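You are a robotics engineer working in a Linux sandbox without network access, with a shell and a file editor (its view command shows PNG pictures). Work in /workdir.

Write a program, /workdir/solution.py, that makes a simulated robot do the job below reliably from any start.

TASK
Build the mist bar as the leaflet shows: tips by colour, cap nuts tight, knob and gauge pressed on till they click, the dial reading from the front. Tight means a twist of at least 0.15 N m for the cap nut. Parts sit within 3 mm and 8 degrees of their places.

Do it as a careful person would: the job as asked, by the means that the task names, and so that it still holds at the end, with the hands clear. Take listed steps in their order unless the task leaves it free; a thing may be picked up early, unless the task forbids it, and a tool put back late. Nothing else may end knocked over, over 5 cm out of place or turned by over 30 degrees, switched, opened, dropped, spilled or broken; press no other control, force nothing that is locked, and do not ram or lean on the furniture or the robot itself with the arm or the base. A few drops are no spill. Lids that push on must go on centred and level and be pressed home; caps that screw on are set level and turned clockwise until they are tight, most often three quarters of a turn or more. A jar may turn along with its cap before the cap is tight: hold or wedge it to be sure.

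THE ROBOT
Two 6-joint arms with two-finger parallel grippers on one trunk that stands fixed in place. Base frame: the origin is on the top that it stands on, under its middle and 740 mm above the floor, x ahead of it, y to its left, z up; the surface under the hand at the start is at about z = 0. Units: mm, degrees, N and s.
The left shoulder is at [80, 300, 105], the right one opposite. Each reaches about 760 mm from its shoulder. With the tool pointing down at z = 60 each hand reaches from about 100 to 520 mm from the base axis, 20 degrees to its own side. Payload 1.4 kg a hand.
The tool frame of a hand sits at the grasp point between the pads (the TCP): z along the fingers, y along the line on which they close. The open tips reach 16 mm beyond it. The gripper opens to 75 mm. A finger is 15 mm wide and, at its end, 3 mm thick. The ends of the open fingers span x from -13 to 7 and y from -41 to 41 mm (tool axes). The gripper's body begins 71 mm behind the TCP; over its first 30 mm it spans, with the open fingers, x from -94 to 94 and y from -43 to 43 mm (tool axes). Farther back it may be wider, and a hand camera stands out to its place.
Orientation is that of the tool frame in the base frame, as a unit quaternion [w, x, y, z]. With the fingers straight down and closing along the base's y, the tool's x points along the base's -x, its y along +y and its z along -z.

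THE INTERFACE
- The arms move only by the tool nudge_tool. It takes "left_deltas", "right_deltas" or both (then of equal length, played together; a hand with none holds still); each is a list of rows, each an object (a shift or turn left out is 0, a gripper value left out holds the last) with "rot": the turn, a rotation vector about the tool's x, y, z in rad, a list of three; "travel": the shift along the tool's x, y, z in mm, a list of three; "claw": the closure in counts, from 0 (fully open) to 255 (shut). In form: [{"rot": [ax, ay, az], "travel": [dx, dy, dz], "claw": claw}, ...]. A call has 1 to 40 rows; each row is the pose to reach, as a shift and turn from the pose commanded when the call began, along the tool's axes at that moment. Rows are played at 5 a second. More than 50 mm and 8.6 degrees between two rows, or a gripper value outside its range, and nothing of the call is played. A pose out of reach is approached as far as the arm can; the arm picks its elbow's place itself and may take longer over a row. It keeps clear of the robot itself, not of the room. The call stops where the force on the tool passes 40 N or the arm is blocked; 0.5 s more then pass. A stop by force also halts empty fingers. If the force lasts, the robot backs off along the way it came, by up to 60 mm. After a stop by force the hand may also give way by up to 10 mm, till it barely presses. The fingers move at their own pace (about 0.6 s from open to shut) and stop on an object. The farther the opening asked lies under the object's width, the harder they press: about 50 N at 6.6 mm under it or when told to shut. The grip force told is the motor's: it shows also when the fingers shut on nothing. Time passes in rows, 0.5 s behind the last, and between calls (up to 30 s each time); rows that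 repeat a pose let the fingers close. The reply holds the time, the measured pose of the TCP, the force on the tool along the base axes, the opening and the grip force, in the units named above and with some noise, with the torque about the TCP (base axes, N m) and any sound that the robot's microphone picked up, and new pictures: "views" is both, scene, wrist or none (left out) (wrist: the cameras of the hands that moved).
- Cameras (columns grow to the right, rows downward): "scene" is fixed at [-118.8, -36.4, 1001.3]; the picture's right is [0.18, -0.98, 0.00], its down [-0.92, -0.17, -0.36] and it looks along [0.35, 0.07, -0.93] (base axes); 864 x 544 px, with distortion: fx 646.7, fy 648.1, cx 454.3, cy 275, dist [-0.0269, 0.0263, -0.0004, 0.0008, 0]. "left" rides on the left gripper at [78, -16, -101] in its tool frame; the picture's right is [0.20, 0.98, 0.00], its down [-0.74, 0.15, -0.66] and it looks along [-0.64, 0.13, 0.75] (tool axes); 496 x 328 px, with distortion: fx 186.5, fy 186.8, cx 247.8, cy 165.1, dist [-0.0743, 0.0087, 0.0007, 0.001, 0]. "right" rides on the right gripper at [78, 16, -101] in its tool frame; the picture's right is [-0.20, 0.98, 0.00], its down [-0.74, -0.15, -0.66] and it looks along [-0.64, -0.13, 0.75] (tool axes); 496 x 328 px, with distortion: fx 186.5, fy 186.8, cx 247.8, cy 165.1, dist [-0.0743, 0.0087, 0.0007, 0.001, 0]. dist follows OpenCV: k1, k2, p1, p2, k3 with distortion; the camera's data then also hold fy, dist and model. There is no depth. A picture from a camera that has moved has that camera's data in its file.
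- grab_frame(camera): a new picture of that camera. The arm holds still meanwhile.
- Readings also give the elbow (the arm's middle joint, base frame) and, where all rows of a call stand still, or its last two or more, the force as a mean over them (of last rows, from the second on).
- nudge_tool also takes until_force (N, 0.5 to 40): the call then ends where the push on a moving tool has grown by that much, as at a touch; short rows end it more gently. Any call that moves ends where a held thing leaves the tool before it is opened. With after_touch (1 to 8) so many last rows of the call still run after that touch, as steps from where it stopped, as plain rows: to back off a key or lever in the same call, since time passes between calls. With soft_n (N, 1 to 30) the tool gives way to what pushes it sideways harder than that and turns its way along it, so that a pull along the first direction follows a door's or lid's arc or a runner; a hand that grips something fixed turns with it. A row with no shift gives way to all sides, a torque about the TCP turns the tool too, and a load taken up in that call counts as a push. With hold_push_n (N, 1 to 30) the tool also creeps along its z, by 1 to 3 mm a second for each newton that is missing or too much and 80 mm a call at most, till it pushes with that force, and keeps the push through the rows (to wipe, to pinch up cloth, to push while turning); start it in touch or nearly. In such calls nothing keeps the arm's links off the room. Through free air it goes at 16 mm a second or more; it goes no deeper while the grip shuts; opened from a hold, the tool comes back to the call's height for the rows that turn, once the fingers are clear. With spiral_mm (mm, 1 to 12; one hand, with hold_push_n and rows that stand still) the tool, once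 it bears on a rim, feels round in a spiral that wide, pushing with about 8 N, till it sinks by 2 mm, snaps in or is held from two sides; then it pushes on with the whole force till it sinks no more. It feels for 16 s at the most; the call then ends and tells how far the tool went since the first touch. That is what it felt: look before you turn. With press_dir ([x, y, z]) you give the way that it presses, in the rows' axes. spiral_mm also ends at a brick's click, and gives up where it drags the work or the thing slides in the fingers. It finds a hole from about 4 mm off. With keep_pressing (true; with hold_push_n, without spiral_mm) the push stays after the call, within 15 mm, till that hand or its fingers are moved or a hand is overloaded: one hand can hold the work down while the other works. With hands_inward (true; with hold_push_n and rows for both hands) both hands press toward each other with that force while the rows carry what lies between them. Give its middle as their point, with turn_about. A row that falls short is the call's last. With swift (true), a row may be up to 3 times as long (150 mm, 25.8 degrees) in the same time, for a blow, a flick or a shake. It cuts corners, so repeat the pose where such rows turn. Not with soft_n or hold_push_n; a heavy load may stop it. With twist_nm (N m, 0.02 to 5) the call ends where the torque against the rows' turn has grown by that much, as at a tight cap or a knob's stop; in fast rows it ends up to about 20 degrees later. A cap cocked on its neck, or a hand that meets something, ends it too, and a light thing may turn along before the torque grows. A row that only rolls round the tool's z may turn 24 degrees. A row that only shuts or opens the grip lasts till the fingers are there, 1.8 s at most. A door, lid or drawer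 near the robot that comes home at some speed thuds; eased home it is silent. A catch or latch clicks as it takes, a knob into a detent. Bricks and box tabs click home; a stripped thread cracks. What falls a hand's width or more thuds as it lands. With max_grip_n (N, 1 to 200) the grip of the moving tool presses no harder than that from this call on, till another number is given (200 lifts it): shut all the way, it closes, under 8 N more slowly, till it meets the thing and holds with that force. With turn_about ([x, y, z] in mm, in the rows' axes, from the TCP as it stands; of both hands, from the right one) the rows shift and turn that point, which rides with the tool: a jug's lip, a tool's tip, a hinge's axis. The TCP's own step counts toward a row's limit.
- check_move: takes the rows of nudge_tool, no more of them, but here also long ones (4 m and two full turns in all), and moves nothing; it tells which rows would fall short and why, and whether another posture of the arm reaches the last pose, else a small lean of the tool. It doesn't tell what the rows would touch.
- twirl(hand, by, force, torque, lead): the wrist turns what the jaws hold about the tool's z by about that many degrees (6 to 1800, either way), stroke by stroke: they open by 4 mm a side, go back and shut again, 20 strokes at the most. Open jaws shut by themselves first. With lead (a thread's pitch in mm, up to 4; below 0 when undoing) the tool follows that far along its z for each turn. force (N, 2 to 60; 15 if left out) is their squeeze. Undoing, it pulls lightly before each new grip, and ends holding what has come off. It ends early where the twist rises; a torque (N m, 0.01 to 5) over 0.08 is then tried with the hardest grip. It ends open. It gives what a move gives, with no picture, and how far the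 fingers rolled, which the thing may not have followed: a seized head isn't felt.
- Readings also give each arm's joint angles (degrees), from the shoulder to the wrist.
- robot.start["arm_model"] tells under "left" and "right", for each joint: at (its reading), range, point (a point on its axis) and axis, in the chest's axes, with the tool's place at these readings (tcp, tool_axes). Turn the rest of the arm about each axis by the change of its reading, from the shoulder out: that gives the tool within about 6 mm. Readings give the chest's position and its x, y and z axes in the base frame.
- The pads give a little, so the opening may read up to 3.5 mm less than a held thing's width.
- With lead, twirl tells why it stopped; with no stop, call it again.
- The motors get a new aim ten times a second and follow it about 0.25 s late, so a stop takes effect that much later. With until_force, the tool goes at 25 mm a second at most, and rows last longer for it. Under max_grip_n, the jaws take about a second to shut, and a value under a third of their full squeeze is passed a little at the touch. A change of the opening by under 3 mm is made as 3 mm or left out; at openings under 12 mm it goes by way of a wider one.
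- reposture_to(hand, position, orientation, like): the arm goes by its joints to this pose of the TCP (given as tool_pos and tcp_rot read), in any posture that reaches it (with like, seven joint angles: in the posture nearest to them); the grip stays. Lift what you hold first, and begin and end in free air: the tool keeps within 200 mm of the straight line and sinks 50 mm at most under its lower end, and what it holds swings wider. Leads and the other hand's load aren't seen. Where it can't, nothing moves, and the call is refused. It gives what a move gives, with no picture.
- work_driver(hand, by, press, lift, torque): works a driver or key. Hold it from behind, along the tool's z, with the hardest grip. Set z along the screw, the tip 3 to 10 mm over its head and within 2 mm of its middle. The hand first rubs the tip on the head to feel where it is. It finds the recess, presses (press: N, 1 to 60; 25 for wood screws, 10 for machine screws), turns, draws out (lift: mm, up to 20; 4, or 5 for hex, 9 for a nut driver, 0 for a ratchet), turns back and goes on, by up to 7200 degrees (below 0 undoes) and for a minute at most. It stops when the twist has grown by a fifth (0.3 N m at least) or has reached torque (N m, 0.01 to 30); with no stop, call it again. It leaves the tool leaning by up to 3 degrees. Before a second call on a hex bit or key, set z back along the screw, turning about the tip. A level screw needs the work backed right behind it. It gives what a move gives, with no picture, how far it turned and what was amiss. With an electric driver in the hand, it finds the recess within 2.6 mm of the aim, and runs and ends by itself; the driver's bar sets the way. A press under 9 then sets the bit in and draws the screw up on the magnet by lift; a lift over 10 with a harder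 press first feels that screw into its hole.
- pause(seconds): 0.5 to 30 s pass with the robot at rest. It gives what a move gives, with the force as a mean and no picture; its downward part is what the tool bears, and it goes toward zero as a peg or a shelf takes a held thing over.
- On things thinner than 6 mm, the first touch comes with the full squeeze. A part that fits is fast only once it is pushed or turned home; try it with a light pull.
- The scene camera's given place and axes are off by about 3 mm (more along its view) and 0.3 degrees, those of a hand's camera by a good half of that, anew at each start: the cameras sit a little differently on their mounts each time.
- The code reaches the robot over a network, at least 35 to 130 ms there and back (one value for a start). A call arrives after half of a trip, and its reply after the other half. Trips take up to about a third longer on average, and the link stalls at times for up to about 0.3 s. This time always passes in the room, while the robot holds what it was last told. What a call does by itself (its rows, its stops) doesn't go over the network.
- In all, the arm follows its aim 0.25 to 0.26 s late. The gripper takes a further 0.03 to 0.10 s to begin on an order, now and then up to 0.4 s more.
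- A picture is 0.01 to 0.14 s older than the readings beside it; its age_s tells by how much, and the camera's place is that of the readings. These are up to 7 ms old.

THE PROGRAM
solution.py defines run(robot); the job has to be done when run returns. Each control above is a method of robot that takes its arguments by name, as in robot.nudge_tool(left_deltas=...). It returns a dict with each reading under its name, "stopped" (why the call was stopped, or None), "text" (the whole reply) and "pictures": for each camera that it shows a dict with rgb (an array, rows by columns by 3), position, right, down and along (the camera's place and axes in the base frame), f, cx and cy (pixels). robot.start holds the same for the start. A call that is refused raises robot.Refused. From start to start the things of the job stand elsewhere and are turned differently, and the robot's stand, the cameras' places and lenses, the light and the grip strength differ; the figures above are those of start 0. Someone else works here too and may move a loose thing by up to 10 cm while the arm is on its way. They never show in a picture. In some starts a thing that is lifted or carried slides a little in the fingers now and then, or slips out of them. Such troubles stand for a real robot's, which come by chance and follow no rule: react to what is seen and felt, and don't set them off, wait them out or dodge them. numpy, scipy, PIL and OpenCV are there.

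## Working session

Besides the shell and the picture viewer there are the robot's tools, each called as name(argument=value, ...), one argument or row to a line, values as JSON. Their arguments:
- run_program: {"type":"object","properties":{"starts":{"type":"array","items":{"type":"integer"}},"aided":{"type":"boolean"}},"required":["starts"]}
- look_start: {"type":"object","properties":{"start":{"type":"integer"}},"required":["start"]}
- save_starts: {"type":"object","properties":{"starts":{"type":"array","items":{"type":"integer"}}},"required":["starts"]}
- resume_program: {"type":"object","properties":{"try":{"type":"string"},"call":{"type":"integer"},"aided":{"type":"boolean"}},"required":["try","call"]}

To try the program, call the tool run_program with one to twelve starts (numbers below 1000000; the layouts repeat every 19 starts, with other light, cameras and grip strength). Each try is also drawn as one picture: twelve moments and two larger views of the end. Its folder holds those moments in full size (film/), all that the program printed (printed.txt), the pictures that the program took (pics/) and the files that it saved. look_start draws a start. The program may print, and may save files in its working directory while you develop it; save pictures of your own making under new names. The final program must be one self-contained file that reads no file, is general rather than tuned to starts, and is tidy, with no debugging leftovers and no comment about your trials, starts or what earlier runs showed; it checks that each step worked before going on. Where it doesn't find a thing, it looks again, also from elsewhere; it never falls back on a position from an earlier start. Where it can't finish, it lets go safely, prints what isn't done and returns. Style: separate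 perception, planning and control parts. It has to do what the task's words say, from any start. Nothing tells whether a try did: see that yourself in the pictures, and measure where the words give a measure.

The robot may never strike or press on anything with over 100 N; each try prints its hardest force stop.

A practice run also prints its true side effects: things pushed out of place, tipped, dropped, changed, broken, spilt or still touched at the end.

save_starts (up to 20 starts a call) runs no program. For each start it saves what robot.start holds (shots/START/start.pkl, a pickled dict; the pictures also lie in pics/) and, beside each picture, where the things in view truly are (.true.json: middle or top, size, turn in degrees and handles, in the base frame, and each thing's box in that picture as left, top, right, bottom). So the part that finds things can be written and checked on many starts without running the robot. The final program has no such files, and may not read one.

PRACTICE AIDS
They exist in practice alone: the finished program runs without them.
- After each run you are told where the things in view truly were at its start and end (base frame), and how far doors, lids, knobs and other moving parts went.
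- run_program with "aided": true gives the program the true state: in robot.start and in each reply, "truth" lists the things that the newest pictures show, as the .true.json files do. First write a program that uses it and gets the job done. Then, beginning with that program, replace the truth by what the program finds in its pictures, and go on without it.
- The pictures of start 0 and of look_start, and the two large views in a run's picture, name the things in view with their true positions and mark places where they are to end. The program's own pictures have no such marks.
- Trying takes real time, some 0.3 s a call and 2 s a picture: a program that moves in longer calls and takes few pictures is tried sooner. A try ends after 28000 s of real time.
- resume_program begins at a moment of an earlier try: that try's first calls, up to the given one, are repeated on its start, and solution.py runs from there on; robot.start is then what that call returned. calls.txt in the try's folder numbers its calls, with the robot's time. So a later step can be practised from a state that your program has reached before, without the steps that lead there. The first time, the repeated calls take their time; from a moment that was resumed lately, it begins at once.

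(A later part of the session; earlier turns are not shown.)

```bash
cd /workdir; sed -n 95,221p src/b_models.py; cat src/d*.py
```

```text
FINGER_REACH = 15.5
FINGERTIP = [(6.6, 0, 14.8), (-4.8, 0, 15), (6.6, 2.7, 14.8), (-4.8, 2.7, 15),
             (6.6, 0, -12), (-27, 0, -12), (6.8, 7.3, -12), (-12, 7.3, -12)]
FINGER_SHANK = FINGERTIP[4:] + [(7, 0, -62), (-76, 0, -62), (7, 28, -62), (-76, 14, -62)]
FINGERS = {side: [Convex(np.array(corners) * (1, side, 1)) for corners in (FINGERTIP, FINGER_SHANK)]
           for side in (-1, 1)}
GRIPPER_BLOCKS = [box((-94, 8), (-45, 45), (-145, -69)), box((-100, 12), (-55, 55), (-260, -145))]
CAMERA_BLOCK = box((-16, 16), (-16, 16), (-26, 4))  # in the camera's frame


def gripper_solids(opening):
    """The gripper's solids, each with its pose in the tool's frame."""
    fingers = [(piece, pose(side * opening / 2 * Y_AXIS)) for side in FINGERS for piece in FINGERS[side]]
    return fingers + [(block, pose()) for block in GRIPPER_BLOCKS]


class Arm:
    """The joints of one arm, and how its true pose differs from what its motors read.

    `errors` holds the offset of each joint, the TCP's remaining shift in the
    start posture, the shift and turn of the camera on its mount, and how much
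    more than usual the big joints and the wrist sag under the arm's weight.
    """

    OFFSETS, SHIFT, MOUNT, SOFTNESS = slice(0, 6), slice(6, 9), slice(9, 15), slice(15, 17)
    ERROR_SPREAD = np.r_[rad([0.5, 0.4, 0.4, 3.5, 2.5, 2.0]), [2.5] * 3, [1.7] * 3, [rad(0.17)] * 3, 0.3, 0.3]
    PLAY = rad([0.09, 0.04, 0.04, 0.1, 0.1, 0.07])      # what no calibration takes out
    LINK_MASSES = np.array([0, 1.5, 1.0, 0.5, 0.4, 0.9])  # kg
    GIVE = rad([0, 0.05, 0.06, 0.47, 0.75, 0])           # per N m, unseen by the motors
    STIFFNESS = np.array([80, 80, 80, 10, 10, 10])       # N m per radian between a motor and its aim

    def __init__(self, model, chest, mount):
        real = [i for i, axis in enumerate(model["axis"]) if norm(axis) > 0.5]
        self.real = real
        self.home = rad(model["at"])[real]
        self.limits = rad(model["range"])[real].T
        self.points = apply(chest, model["point"])[real]
        self.axes = unit(np.array(model["axis"])[real] @ chest[:3, :3].T)
        self.home_tool = chest @ pose(model["tcp"], squared_up(model["tool_axes"]))
        self.twists = np.zeros((6, 4, 4))
        self.twists[:, :3, :3] = np.cross(np.eye(3), self.axes[:, None])
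        self.twists[:, :3, 3] = np.cross(self.points, self.axes)
        self.base = self.points[0] * (1, 1, 0)
        self.nominal_mount = mount
        self.errors = np.zeros(len(self.ERROR_SPREAD))

    def chain(self, joints):
        """The tool's pose as read, and a point and the direction of each joint's axis."""
        angle = (joints - self.home)[..., None, None]
        steps = np.eye(4) + np.sin(angle) * self.twists + (1 - np.cos(angle)) * (self.twists @ self.twists)
        frames = np.stack(list(itertools.accumulate(np.moveaxis(steps, -3, 0), np.matmul)), -3)
        points = (frames[..., :3, :3] @ self.points[..., None])[..., 0] + frames[..., :3, 3]
        return frames[..., -1, :, :] @ self.home_tool, points, (frames[..., :3, :3] @ self.axes[..., None])[..., 0]

    def read_tool(self, joints):
        return self.chain(joints)[0]

    def true_joints(self, joints, errors):
        tool, points, axes = self.chain(joints)
        hand = points[..., 5:, :] + 40 * tool[..., None, :3, 2]
        centres = np.concatenate([(points[..., :-1, :] + points[..., 1:, :]) / 2, hand], -2)
        moments = np.cumsum((self.LINK_MASSES[:, None] * centres)[..., ::-1, :], -2)[..., ::-1, :]
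        levers = moments - np.cumsum(self.LINK_MASSES[::-1])[::-1, None] * points
        torques = (np.cross(levers, -9.81e-3 * Z_AXIS) * axes).sum(-1)
        return joints + errors[self.OFFSETS] + torques * self.GIVE * (1 + np.repeat(errors[self.SOFTNESS], 3))

    def drift(self, errors):
        """The shift that leaves the TCP's reading about right in the start posture."""
        return errors[self.SHIFT] + (self.home_tool - self.read_tool(self.true_joints(self.home, errors)))[:3, 3]

    def tool(self, joints, errors=None):
        """The tool's true pose at these joint readings."""
        errors = self.errors if errors is None else errors
        return shifted(self.read_tool(self.true_joints(joints, errors)), self.drift(errors))

    def mount(self, errors=None):
        """The camera's true pose in the tool's frame."""
        return moved(self.nominal_mount, (self.errors if errors is None else errors)[self.MOUNT])

    def lead_for(self, joints, force, twist=0.0):
        """How far the joints' aim must lead them for the TCP to exert a force (N) and an upward twist (N m)."""
        tool, points, axes = self.chain(self.true_joints(joints, self.errors))
        return (np.cross(axes, tool[:3, 3] - points) @ force / 1000 + twist * axes[:, 2]) / self.STIFFNESS

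    def usable_limits(self):
        """Readings between which both the controller and the true joints allow a joint to go."""
        offsets = self.errors[self.OFFSETS]
        return self.limits[0] - np.minimum(offsets, 0), self.limits[1] - np.maximum(offsets, 0)

    def posture_for(self, targets):
        """Rough joints for tool poses that point more or less down."""
        azimuth = heading_of(targets[..., :3, 3] - self.base)
        joints = np.broadcast_to(self.home, azimuth.shape + (6,)).copy()
        joints[..., 0] += self.axes[0, 2] * wrap(azimuth - heading_of(self.points[3] - self.base))
        facing = heading_of(np.cross(targets[..., :3, 1], Z_AXIS))
        joints[..., 5] = wrap(facing - azimuth).clip(*self.limits[:, 5])
        return joints

    def solve_read(self, targets, joints, limits, rounds=14):
        """Joints within the limits whose readings come nearest to the targets; position counts most."""
        joints = np.array(joints)
        for _ in range(rounds):
            tool, points, axes = self.chain(joints)
            miss = np.concatenate([(targets - tool)[..., :3, 3], 15 * np.cross(
                tool[..., :3, :3], targets[..., :3, :3], axis=-2).sum(-1)], -1)
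            if np.abs(miss).max() < 1e-3:
                break
            moves = np.concatenate([np.cross(axes, tool[..., None, :3, 3] - points), 30 * axes], -1)
            for _ in range(2):
                normal = moves @ np.swapaxes(moves, -1, -2) + np.eye(6)
                step = np.linalg.solve(normal, moves @ miss[..., None])[..., 0]
                pinned = ((joints <= limits[0]) & (step < 0)) | ((joints >= limits[1]) & (step > 0))
                if not pinned.any():
                    break
                moves = moves * ~pinned[..., None]
            step /= np.maximum(1, np.abs(step).max(-1, keepdims=True) / 0.4)
            joints = (joints + step).clip(*limits)
        return joints

    def solve(self, targets, joints=None):
        """Joint readings at which the tool truly comes nearest to the targets."""
        joints = self.posture_for(targets) if joints is None else joints
        targets, (low, high) = shifted(targets, -self.drift(self.errors)), self.usable_limits()
        for rounds in (14, 3):
            error = self.true_joints(joints, self.errors) - joints
            joints = self.solve_read(targets, joints + error, (low + error, high + error), rounds) - error
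        return joints


# =============================================================================
# Perception: finding the bar and calibrating the arms
# =============================================================================

@dataclass(eq=False)
class Fixture:
    """Something on the table that is not to be moved."""
    blocks: list   # solids, each with its pose in the fixture's frame
    pose: np.ndarray
    layout: BoardLayout = None

    def solids(self):
        return [(solid, self.pose @ frame) for solid, frame in self.blocks]


@dataclass(eq=False)
class Mark:
    """A point of a thing (or, with no thing, of the tool) and where a picture shows it."""
    thing: object
    point: np.ndarray
    picture: Picture
    pixel: np.ndarray
    precision: np.ndarray


def adjust(marks, rounds=4):
    """Fits the arms' errors, each picture's joint play and the things' places to the marks."""
    pictures = list(dict.fromkeys(mark.picture for mark in marks))
    arms = list(dict.fromkeys(picture.arm for picture in pictures))
    things = list(dict.fromkeys(mark.thing for mark in marks if mark.thing))
    spreads = [Arm.ERROR_SPREAD] * len(arms) + [Arm.PLAY] * len(pictures) + [np.array([30, 30, 0.2])] * len(things)
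    ends = np.cumsum([len(spread) for spread in spreads])
    slots = {owner: np.arange(end - len(spread), end)
             for owner, spread, end in zip(arms + pictures + things, spreads, ends)}
    for _ in range(rounds):
        normal = np.diag(np.concatenate(spreads) ** -2.0)
        pull = -normal @ np.concatenate([arm.errors for arm in arms] + [picture.play for picture in pictures]
                                        + [np.zeros(3 * len(things))])
        for arm in arms:
            own = [picture for picture in pictures if picture.arm is arm]
            for picture, variants in zip(own, varied_poses(arm, own)):
                for mark in (mark for mark in marks if mark.picture is picture):
                    miss, slopes = mark_slopes(mark, *variants)
                    weight = mark.precision / (1 + miss @ mark.precision @ miss / 9)
                    used = np.concatenate([slots[owner] for owner in (arm, picture, mark.thing) if owner])
                    normal[np.ix_(used, used)] += slopes.T @ weight @ slopes
                    pull[used] += slopes.T @ weight @ miss
        step = np.linalg.solve(normal, pull)
        for arm in arms:
            arm.errors = arm.errors + step[slots[arm]]
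        for picture in pictures:
            picture.play = picture.play + step[slots[picture]]
        for thing in things:
            x, y, yaw = step[slots[thing]]
            thing.pose = moved(thing.pose, np.array([x, y, 0, 0, 0, yaw]))


NUDGE = 1e-4  # the step of numerical derivatives


def varied_poses(arm, pictures):
    """For each picture, the tool's and the mount's poses: as they are, then with each unknown nudged."""
    joints = np.array([picture.joints + picture.play for picture in pictures])
    errors = arm.errors + NUDGE * np.eye(len(arm.errors) + 1, len(arm.errors), -1)
    tools = [arm.tool(joints, each) for each in errors] + [arm.tool(joints + each) for each in NUDGE * np.eye(6)]
    mounts = np.array([arm.mount(each) for each in errors] + [arm.mount()] * 6)
    return [(each, mounts) for each in np.stack(tools, 1)]


def mark_slopes(mark, tools, mounts):
    """How far a mark lies from its predicted pixel, and how that pixel moves with each unknown."""
    cameras, points = mounts, np.tile(mark.point, (len(mounts), 1))
    if mark.thing:
        place = apply(mark.thing.pose, mark.point)
        nudges = NUDGE * np.array([X_AXIS, Y_AXIS, np.cross(Z_AXIS, place - mark.thing.pose[:3, 3])])
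        cameras = np.concatenate([tools @ mounts, [tools[0] @ mounts[0]] * 3])
        points = place + np.vstack([0 * points, nudges])
    pixels = mark.picture.lens.pixels(np.einsum("ni,nij->nj", points - cameras[:, :3, 3], cameras[:, :3, :3]))
    return mark.pixel - pixels[0], (pixels[1:] - pixels[0]).T / NUDGE


def finger_marks(picture):
    """The fingertips, which tell how the camera sits on its mount."""
    marks = []
    for side, (tip, _) in FINGERS.items():
        frame = pose(side * picture.opening / 2 * Y_AXIS)
        other = [(piece, picture.tool @ inverse(frame)) for piece in FINGERS[-side]]
        seen = sight(picture, tip, picture.tool @ frame, other, 8)
        if seen and seen.edge_score > 0.25:
            marks.append(Mark(None, apply(frame, tip.middle), picture, seen.pixel, seen.precision))
    return marks


def stripes_in(picture):
    """Coloured patches of about the size of those on the bar, as (colour, middle, direction)."""
    stripes = []
    for colour in TIP_COLOURS:
        mask = credit_for(colour)[picture.colours] > 0.5
        labels, _ = ndimage.label(mask)
        for number, area in enumerate(ndimage.find_objects(labels), 1):
            rows, columns = np.nonzero(labels[area] == number)
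            rays = picture.lens.rays[rows + area[0].start, columns + area[1].start] @ picture.camera[:3, :3].T
            if len(rows) < 25 or rays[:, 2].max() > -0.3:
                continue
            points = picture.eye + rays * (BAR_TOP - picture.eye[2]) / rays[:, 2:]
            variances, directions = np.linalg.eigh(np.cov(points[:, :2].T))
            width, length = np.sqrt(12 * variances.clip(0))
            if 25 < length < 58 and 5 < width < 0.55 * length:
                stripes.append((colour, points.mean(0), directions[:, 1]))
    return stripes


def patch_row_in(picture):
    """The bar's three patches from left to right as (colour, middle), if the picture shows them all."""
    for row in itertools.combinations(stripes_in(picture), 3):
        row = sorted(row, key=lambda stripe: -stripe[1][1])
        left, middle, right = (stripe[1] for stripe in row)
        if (len({stripe[0] for stripe in row}) == 3 and abs(norm(left - right) - 120) < 22
                and norm((left + right) / 2 - middle) < 9
                and all(abs(stripe[2] @ unit(left - right)[:2]) > 0.9 for stripe in row)):
            return [stripe[:2] for stripe in row]
    return None


def find_bar(pictures):
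    """The bar, the colours of its patches and rough marks for them; None if no picture shows the patches."""
    rows = {picture: row for picture in pictures if (row := patch_row_in(picture))}
    if not rows:
        return None
    orders = [tuple(colour for colour, _ in row) for row in rows.values()]
    colours = max(orders, key=orders.count)
    rows = {picture: row for (picture, row), order in zip(rows.items(), orders) if order == colours}
    places = np.median([[middle for _, middle in row] for row in rows.values()], 0)
    heading = flat_pose(*places[1, :2], heading_of(places[0] - places[2]) - np.pi / 2)
    blocks = [(block, pose()) for block in BAR_BLOCKS] + list(zip(PORT_SHAPES, map(pose, PORT_PLACES)))
    bar = Fixture(blocks, heading @ pose(-PATCH_PLACES[1] * (1, 1, 0)))
    marks = [Mark(bar, place, picture, picture.pixels(middle), np.eye(2) / 1.5 ** 2)
             for picture, row in rows.items() for place, (_, middle) in zip(PATCH_PLACES, row)]
    return bar, colours, marks


def port_marks(picture, bar, reach):
    """The bar's empty ports, as far as the picture shows them."""
    marks = []
    for shape, place in zip(PORT_SHAPES, PORT_PLACES):
        others = picture.gripper() + [(solid, frame) for solid, frame in bar.solids() if solid is not shape]
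        seen = sight(picture, shape, bar.pose @ pose(place), others, reach)
        if seen and seen.share > 0.5 and seen.edge_score > 0.25 and seen.colour_score > 0.4:
            marks.append(Mark(bar, place + shape.middle, picture, seen.pixel, seen.precision))
    return marks
```

```bash
cd /workdir; cat src/e*.py
```

```text
# =============================================================================
# Perception: finding the boards, the leaflet and the parts
# =============================================================================

CELL = 2.0
TABLE_X, TABLE_Y = np.arange(0, 640, CELL), np.arange(-720, 720, CELL)
TABLE_GRID = np.stack(np.meshgrid(TABLE_X, TABLE_Y, indexing="ij"), -1)


def top_view(pictures, height, solids):
    """For each cell of a level plane, the share of each colour in the pictures that show it."""
    votes = np.zeros(TABLE_GRID.shape[:2] + (len(COLOURS),), "f4")
    for picture in pictures:
        distance = np.hypot(flat_distance(TABLE_GRID, picture.eye), picture.eye[2] - height)
        rows, columns = np.nonzero(distance < 460)
        pixels = picture.pixels(np.c_[TABLE_GRID[rows, columns], np.full(len(rows), height)])
        shown = picture.lens.shows(pixels)
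        rows, columns, (across, down) = rows[shown], columns[shown], pixels[shown].round().astype(int).T
        rays = picture.lens.rays[::4, ::4] @ picture.camera[:3, :3].T
        depth = nearest_hit(picture.eye, rays.reshape(-1, 3), solids + picture.gripper()).reshape(rays.shape[:2])
        clear = ndimage.minimum_filter(depth, 3)[down // 4, across // 4] > distance[rows, columns] - 6
        votes[rows, columns, picture.colours[down, across]] += clear * (200 / distance[rows, columns]) ** 2
    return votes / (votes.sum(-1, keepdims=True) + 0.05)


def share_of(view, *colours):
    return view[..., [COLOURS.index(colour) for colour in colours]].sum(-1)


def read_cells(image, points):
    """The values of a top view at some points."""
    cells = (np.asarray(points)[..., :2] - TABLE_GRID[0, 0]) / CELL
    return ndimage.map_coordinates(image, np.moveaxis(cells, -1, 0), order=1)


def best_rectangle(inside, outside, size, yaws):
    """The pose and score of the rectangle that `inside` fills best while `outside` surrounds it."""
    steps = np.arange(-norm(size) // 2 - 14, norm(size) // 2 + 15, CELL)
    grid = np.stack(np.meshgrid(steps, steps, [0], indexing="ij"), -1)[:, :, 0] - steps.mean() * np.array([1, 1, 0])
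    best = -np.inf, None
    for yaw in yaws:
        beyond = (np.abs(grid @ turn(yaw * Z_AXIS))[..., :2] - np.array(size) / 2).max(-1)
        bands = (beyond > -10) & (beyond <= 0), (beyond > 0) & (beyond < 10)
        scores = sum(cv2.filter2D(image, -1, band.astype("f4") / band.sum(), borderType=cv2.BORDER_CONSTANT)
                     for image, band in zip((inside, outside), bands)) / 2
        if scores.max() > best[0]:
            best = scores.max(), flat_pose(*TABLE_GRID[np.unravel_index(scores.argmax(), scores.shape)], yaw)
    return best


def find_leaflet(low_view):
    """The leaflet, by the line on which it meets the table; None if there is none."""
    paper = share_of(low_view, "white", "grey") * (TABLE_GRID[..., 0] > 330)
    score, frame = best_rectangle(paper, share_of(low_view, "table"), (30, LEAFLET_WIDTH), rad(np.arange(-30, 31)))
    return Fixture([(LEAFLET_BLOCK, pose())], frame @ pose(-12 * X_AXIS)) if score > 0.5 else None


def find_boards(low_view, strip_view):
    """The boards, from top views at the heights of their plates and of their strips."""
    def likelihood(board):
        """Dark holes tell which board it is and which way round; in doubt, its strip is at the back."""
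        return read_cells(dark, apply(board.pose, board.layout.holes)).mean() + 0.2 * board.pose[0, 1]

    grey, table = (share_of(low_view + strip_view, *colours) / 2 for colours in (("grey", "white"), ("table",)))
    dark = cv2.blur(share_of(strip_view, "black"), (3, 3))
    boards = []
    for _ in BOARD_LAYOUTS:
        score, frame = best_rectangle(grey, table, BOARD_SIZE, rad(np.arange(0, 180, 2)))
        if score < 0.6:
            break
        grey[flat_distance(TABLE_GRID, frame[:3, 3]) < 90] = 0
        choices = [Fixture(BOARD_BLOCKS + layout.pegs, frame @ flat_pose(0, 0, yaw), layout)
                   for layout in BOARD_LAYOUTS for yaw in (0, np.pi)]
        boards.append(max(choices, key=likelihood))
    return boards


@dataclass(eq=False)
class Part:
    kind: Kind
    pose: np.ndarray
    score: float = 0.0

    @property
    def middle(self):
        return apply(self.pose, self.kind.shape.middle)

    @property
    def axis(self):
        return self.pose[:3, 2]

    @property
    def upright(self):
        return self.axis[2] > 0.95

    @property
    def keyed(self):
        """Whether its turn about its axis is known and has to be kept track of."""
        return self.kind is GAUGE and self.upright

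    def solids(self):
        return [(self.kind.shape, self.pose)]


POOR_SCORE, FAIR_SCORE, GOOD_SCORE, SURE_SCORE = 0.45, 0.7, 1.1, 1.35  # of sightings
score_of = itemgetter(0)
POINTING_ERROR = 0.5  # pixels by which a calibrated picture may be off


def nearest_views(pictures, point, solids, count):
    """The pictures with the closest clear view of a point."""
    def clear(picture):
        way = point - picture.eye
        return (picture.lens.shows(picture.pixels(point), 8)
                and nearest_hit(picture.eye, unit(way)[None], solids + picture.gripper())[0] > norm(way) - 15)
    return list(itertools.islice(filter(clear, sorted(pictures, key=lambda picture: norm(picture.eye - point))), count))


def best_shift(sightings, spread, error=POINTING_ERROR):
    """The shift of the things sighted that fits the sightings best, if it is about as large as `spread`."""
    shift = np.zeros(3)
    for tolerance in (np.inf, 9, 9):
        normal, pull = np.diag(np.array(spread, float) ** -2), np.zeros(3)
        for seen in sightings:
            pixel, slopes = jacobian(seen.picture.pixels, seen.point + shift)
            weight, miss = np.linalg.inv(np.linalg.inv(seen.precision) + error ** 2 * np.eye(2)), seen.pixel - pixel
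            weight /= 1 + miss @ weight @ miss / tolerance
            normal, pull = normal + slopes.T @ weight @ slopes, pull + slopes.T @ weight @ (miss + slopes @ shift)
        shift = np.linalg.solve(normal, pull)
    return shift


def located(part, views, solids, reach):
    """The part, shifted by up to `reach` mm along the table to where the pictures show it, and scored there."""
    def sightings(frame, reach):
        found = [sight(view, part.kind.shape, frame, solids + view.gripper(),
                       int(np.ceil(reach / view.mm_per_pixel(part.middle)))) for view in views]
        return [seen for seen in found if seen]
    fair = [seen for seen in sightings(part.pose, reach) if seen.score > FAIR_SCORE]
    if not fair:
        return Part(part.kind, part.pose)
    frame = shifted(part.pose, best_shift(fair, (30, 30, 0.01)))
    if abs(part.axis[2]) < 0.9:
        motions = np.array([np.r_[X_AXIS, 0, 0, 0], np.r_[Y_AXIS, 0, 0, 0],
                            pivot(frame, apply(frame, part.kind.shape.middle), 0.2 * Z_AXIS)])
        frame = fitted(fair[0].picture, part.kind.shape, frame, solids + fair[0].picture.gripper(), motions)
    scores = sorted((seen.score for seen in sightings(frame, 0.5)), reverse=True)
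    return Part(part.kind, frame, float(np.mean(scores[:max(2, len(scores) - 1)] or 0)))


def needle_turn(views):
    """By how much to turn the gauge about its axis for its x to point to the top of the dial.

    Each view is a picture with the gauge's pose in it. The needle is the longest thin dark line from the middle.
    """
    angles, radii = rad(np.arange(0, 360, 2)), np.arange(3, 13)
    face = np.dstack([np.outer(np.cos(angles), radii), np.outer(np.sin(angles), radii)])
    face = np.pad(face, ((0, 0), (0, 0), (0, 1)), constant_values=GAUGE.shape.top)
    evidence = 0
    for picture, frame in views:
        grey = cv2.remap(smoothed(picture)[0][..., 1], picture.pixels(apply(frame, face)).astype("f4"), None, cv2.INTER_LINEAR)
        line = np.minimum(np.roll(grey, 12, 0), np.roll(grey, -12, 0)) - grey
        evidence = evidence + np.sort(line, 1)[:, :6].mean(1).clip(0)
    return wrap(angles[ndimage.gaussian_filter1d(evidence, 1.5, mode="wrap").argmax()] - NEEDLE_ANGLE)


def colour_spots(kind, views):
    """Points where the top views show a spot of the kind's colour, the most distinct first."""
    size = 2 * int(kind.shape.radius / CELL / 1.5) + 1
    shares = [view @ credit_for(kind.colour) ** 3 for view in views.values()]
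    contrast = np.array([cv2.blur(share, (size, size)) - cv2.blur(share, (3 * size,) * 2) for share in shares])
    best = contrast.max(0)
    rows, columns = np.nonzero((best == ndimage.maximum_filter(best, size + 2)) & (best > 0.15))
    heights = np.array(list(views))[contrast[:, rows, columns].argmax(0)]
    return np.c_[TABLE_GRID[rows, columns], heights][np.argsort(-best[rows, columns])]


class Scene:
    """What is known of the things on the table."""

    VIEW_HEIGHTS = 3, STRIP_TOP, 24, 40

    def __init__(self, arms):
        self.robot_solids = [(MAST, pose())] + [(ARM_FOOT, pose(arm.base)) for arm in arms]
        self.bar = self.leaflet = self.patch_colours = self.bare_table = None
        self.boards, self.loose, self.marks = [], [], []
        self.stacks = [[] for _ in PORT_PLACES]  # the parts on each port

    @property
    def fitted(self):
        return [part for stack in self.stacks for part in stack]

    def fixed_solids(self):
        fixtures = [fixture for fixture in (self.bar, self.leaflet, *self.boards) if fixture]
        return self.robot_solids + [solid for fixture in fixtures for solid in fixture.solids()]

    def solids(self, without=None):
        return self.fixed_solids() + [solid for part in self.loose + self.fitted if part is not without
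                                      for solid in part.solids()]

    def port(self, number):
        """The pose of a port's mouth."""
        return self.bar.pose @ pose(PORT_PLACES[number])

    def on_table(self, point, margin=0):
        return abs(point[1] - self.bar.pose[1, 3]) < TABLE_HALF_WIDTH - margin

    def calibrate(self, pictures):
        """Finds the bar and calibrates the arms against it. Tells whether that worked."""
        found = find_bar(pictures)
        if found is None:
            return False
        self.bar, self.patch_colours, patches = found
        fingers = [mark for picture in pictures if picture.opening > 10 for mark in finger_marks(picture)]
        adjust(fingers + patches, 6)
        for reach in (8, 3):
            self.marks = fingers + [mark for picture in pictures for mark in port_marks(picture, self.bar, reach)]
            adjust(self.marks)
        return True

    def port_sightings(self, arm):
        return sum(mark.thing is self.bar and mark.picture.arm is arm for mark in self.marks)

    def bar_shift(self, picture, held=()):
        """How far the ports lie from their known places, as this one picture has it."""
        sightings = []
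        for number, shape in enumerate(PORT_SHAPES):
            others = [solid for solid in self.solids() if solid[0] is not shape] + picture.gripper() + list(held)
            seen = sight(picture, shape, self.port(number), others, 4)
            if seen and seen.edge_score > 0.3 and seen.colour_score > 0.3:
                sightings.append(seen)
        return best_shift(sightings, (2, 2, 2), 0.2)

    def mouth(self, picture, number, held):
        """The point on the table under a port's axis, or under the peg that stands in it, as this picture has it."""
        shift = self.bar_shift(picture, held)
        for peg in (part for part in self.stacks[number] if part.kind in (STRAINER, SPOOL)):
            seen = sight(picture, peg.kind.shape, shifted(peg.pose, shift), self.solids(peg) + picture.gripper() + held, 2)
            if seen and seen.score > GOOD_SCORE:
                shift = shift + best_shift([seen], (0.4, 0.4, 0.01), 0.2)
        return self.port(number)[:3, 3] * (1, 1, 0) + shift

    def refine_calibration(self, pictures):
        """Adds the standing parts to the marks, which carries the calibration to all of the table."""
        for part in (part for part in self.loose if part.axis[2] > 0.99 and part.score > GOOD_SCORE):
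            solids = self.solids(without=part)
            for picture in nearest_views(pictures, part.middle, solids, 10):
                seen = sight(picture, part.kind.shape, part.pose, solids + picture.gripper(), 3)
                if seen and seen.score > GOOD_SCORE and seen.share > 0.8 and norm(picture.eye - part.middle) < 400:
                    self.marks.append(Mark(part, part.kind.shape.middle, picture, seen.pixel, seen.precision))
        adjust(self.marks)

    def find_fixtures(self, pictures):
        low_view, strip_view = (top_view(pictures, height, self.robot_solids + self.bar.solids())
                                for height in self.VIEW_HEIGHTS[:2])
        self.bare_table = share_of(low_view, "table") > 0.6
        self.leaflet = find_leaflet(low_view)
        self.boards = find_boards(low_view, strip_view)

    def missing(self, kind):
        return kind.count - sum(part.kind is kind for part in self.loose + self.fitted)

    def find_parts(self, pictures):
        """Looks in the pictures for all parts whose place is not known."""
        tall = self.robot_solids + [solid for fixture in (self.bar, self.leaflet) if fixture for solid in fixture.solids()]
        views = {height: top_view(pictures, height, tall) for height in self.VIEW_HEIGHTS}
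        found = []
        for kind in filter(self.missing, KINDS):
            own = []
            points = filter(self.may_hold_part, [*self.seats(kind), *colour_spots(kind, views)])
            for point in itertools.islice(points, 8 + 4 * kind.count):
                if sum(part.score > SURE_SCORE for part in own) >= self.missing(kind):
                    break
                part = self.examine(kind, point, pictures)
                rivals = [other for other in own if flat_distance(part.middle, other.middle) < 11]
                if part.score > max([FAIR_SCORE] + [other.score for other in rivals]) and self.may_hold_part(part.middle):
                    own = [other for other in own if other not in rivals] + [part]
            found += own
        for part in sorted(found, key=lambda part: -part.score):
            if self.missing(part.kind) and self.may_hold_part(part.middle):
                self.add_loose(part, pictures)

    def add_loose(self, part, pictures):
        if part.keyed:
            solids = self.solids()
            views = [(view, located(part, [view], solids, 3).pose) for view in nearest_views(pictures, part.middle, solids, 4)]
            part.pose = part.pose @ flat_pose(0, 0, needle_turn(views) if views else 0)
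        self.loose.append(part)

    def seat_of(self, kind, port):
        """The pose of a part that is home on a port."""
        return raised(self.port(port), kind.fit.seat - PORT_TOP)

    def seen_on(self, port, kind, pictures):
        """The part of this kind on a port, as low as any picture shows it there; None if none shows it."""
        seat, solids, parts = self.seat_of(kind, port), self.solids(), []
        for picture in nearest_views(pictures, apply(seat, kind.shape.top * Z_AXIS), solids, 4):
            frame = shifted(seat, self.bar_shift(picture, [(kind.shape, seat)]))
            found = [(seen.score - 0.15 * bool(lift), lift, seen) for lift in (0, 5, 10, 15, 20)
                     if (seen := sight(picture, kind.shape, raised(frame, lift), solids + picture.gripper(), 3, 0.2))]
            score, lift, seen = max(found, default=(0, 0, None), key=score_of)
            trace('   seen_on %.2f' % score, seen and '%.2f %.1f' % (seen.colour_score, lift + best_shift([seen], (0.3, 0.3, 10))[2]))  #DEV
            if score > 0.9 and seen.colour_score > 0.25:
                parts.append(Part(kind, raised(seat, lift + best_shift([seen], (0.3, 0.3, 10))[2]), score))
        return min(parts, default=None, key=lambda part: part.pose[2, 3])

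    def may_hold_part(self, point):
        """Whether a point is on the table and clear of everything known that may look like a part."""
        point = np.r_[point[:2], 20]
        holes = [apply(board.pose, hole) for board in self.boards for hole in board.layout.holes]
        taken = holes + [part.middle for part in self.loose] + [self.port(number)[:3, 3] for number in range(5)]
        solids = self.robot_solids + self.bar.solids()[1:] + (self.leaflet.solids() if self.leaflet else [])
        return self.on_table(point) and flat_distance(taken, point).min() > 11 and clearances(point[None], solids)[0] > 3

    def seats(self, kind):
        """The places where the boards hold parts of a kind."""
        return [apply(board.pose, seat) for board in self.boards for owner, seat in board.layout.seats if owner is kind]

    def floor_at(self, point):
        """The height of the level surface on which a part would rest at a point."""
        flats = [solid for solid in self.fixed_solids() if isinstance(solid[0], Convex)]
        return max(0.0, 100 - nearest_hit(np.r_[point[:2], 100], -Z_AXIS[None], flats)[0])

    def poses_at(self, kind, point):
        """The poses in which a part may rest with its colour at a point of the table."""
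        for seat in self.seats(kind):
            if flat_distance(seat, point) < 9:
                return [pose(seat)]
        shape, floor = kind.shape, self.floor_at(point)
        coloured = [band for band, material in enumerate(shape.materials) if material == kind.colour]
        along = np.mean(shape.profile[coloured, 1]) - shape.middle[2]
        rotations = [(turn(yaw * Z_AXIS) @ turn(lean * Y_AXIS), height) for lean, height in shape.rests()
                     for yaw in rad(np.arange(0, 360, 24) if np.sin(lean) > 0.1 else [0])]
        return [pose(np.r_[point[:2] - along * rotation[:2, 2], floor + height] - rotation @ shape.middle, rotation)
                for rotation, height in rotations]

    def examine(self, kind, point, pictures, likely_axis=Z_AXIS):
        """The best reading of the pictures as a part of this kind near a point."""
        solids = self.solids()
        views = nearest_views(pictures, point, solids, 5)
        guesses = [located(Part(kind, frame), views[:1], solids, 8) for frame in self.poses_at(kind, point)]
        guesses = sorted(guesses, key=lambda part: -part.score - abs(part.axis[2]) ** 9)[:4]
        return max((located(part, views, solids, 5) for part in guesses), 
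                   key=lambda part: part.score + 0.08 * part.axis @ likely_axis)


class Hold:
    """A part between the fingers. Its `frame` is its pose in the tool's frame."""

    SWINGS = rad([-45, -30, -20, -13, -7, 7, 13, 20, 30, 45])

    def __init__(self, picture, part):
        self.kind, self.height_known = part.kind, False
        frame, pinch = inverse(picture.tool) @ part.pose, part.kind.grip.height * Z_AXIS
        axis = unit(frame[:3, 2] * (1, 0, 1))  # the pads square it up
        rotation = turn_onto(frame[:3, 2], axis) @ frame[:3, :3] if part.keyed else np.c_[np.cross(Y_AXIS, axis), Y_AXIS, axis]
        self.frame = pose(apply(frame, pinch), rotation) @ pose(-pinch)

    def corners(self):
        """Points that enclose the part, in the tool's frame."""
        shape = self.kind.shape
        return apply(self.frame, list(itertools.product(*[(-shape.radius, shape.radius)] * 2, (shape.bottom, shape.top))))

    def swing(self, tool, frame, angle):
        """The step by which the part swings about the line between the pads."""
        return pivot(frame, apply(frame, self.kind.grip.height * Z_AXIS), angle * tool[:3, 1])

    def fit(self, picture, frame, others, slide, swing):
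        """The pose near `frame` that the picture shows, if the part may slide and swing by about so much."""
        tool = picture.tool
        shifts = np.c_[np.diag([0.7, 0.4, slide]) @ tool[:3, :3].T, np.zeros((3, 3))]
        return fitted(picture, self.kind.shape, frame, others, np.vstack([shifts, self.swing(tool, frame, swing)]))

    def follow_slip(self, picture, solids):
        """Takes note of any slide or swing in the fingers. Tells whether the picture shows the part."""
        tool, shape, others = picture.tool, self.kind.shape, solids + picture.gripper()

        def reading(angle, reach):
            frame = moved(tool @ self.frame, self.swing(tool, tool @ self.frame, angle))
            seen = sight(picture, shape, frame, others, reach) if reach else None
            if seen:
                frame = shifted(frame, best_shift([seen], (1, 1, 2)))
            frame = self.fit(picture, frame, others, 0.7, 0.02 if angle else 1e-4)
            doubt = (0.2 if self.kind in TIPS.values() else 0.12) * bool(angle) + 0.01 * reach
            return match(picture, shape, frame, others) - doubt, frame

        readings = [reading(0, 0), reading(0, 4)] + [reading(angle, 0) for angle in self.SWINGS]
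        if max(readings, key=score_of)[0] < FAIR_SCORE:
            readings += [reading(angle, 12) for angle in (0, *self.SWINGS)]
        score, frame = max(readings, key=score_of)
        step = step_between(tool @ self.frame, frame)
        trace('   slip? %.2f/%.2f' % (readings[0][0], score), step[:3] @ tool[:3, :3], '%.0f' % deg(step[3:] @ tool[:3, 1]), truth(self.kind, apply(frame, shape.middle)))  #DEV
        if score < POOR_SCORE:
            return False
        self.frame = inverse(tool) @ frame
        self.height_known &= norm(step[:3]) < 1.5 and norm(step[3:]) < 0.05
        return True

    def seen_in(self, picture, solids):
        """The part's pose as the picture shows it; None if it is not there."""
        others = solids + picture.gripper()
        seen = sight(picture, self.kind.shape, picture.tool @ self.frame, others, 3)
        in_place = seen and seen.score > FAIR_SCORE and norm(seen.pixel - picture.pixels(seen.point)) < 2
        if in_place or self.follow_slip(picture, solids):
            return self.fit(picture, picture.tool @ self.frame, others, 0.3, 0.02)
        return None

    def stands_at(self, picture, frame, height):
        """Takes note of the true height of the part's foot, which one camera can't tell from its distance."""
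        ray = unit(frame[:3, 3] - picture.eye)
        foot = frame[:3, 3] + ray * (height - frame[2, 3]) / ray[2]
        self.frame = pose(apply(inverse(picture.tool), foot), self.frame[:3, :3])
        self.height_known = True
```

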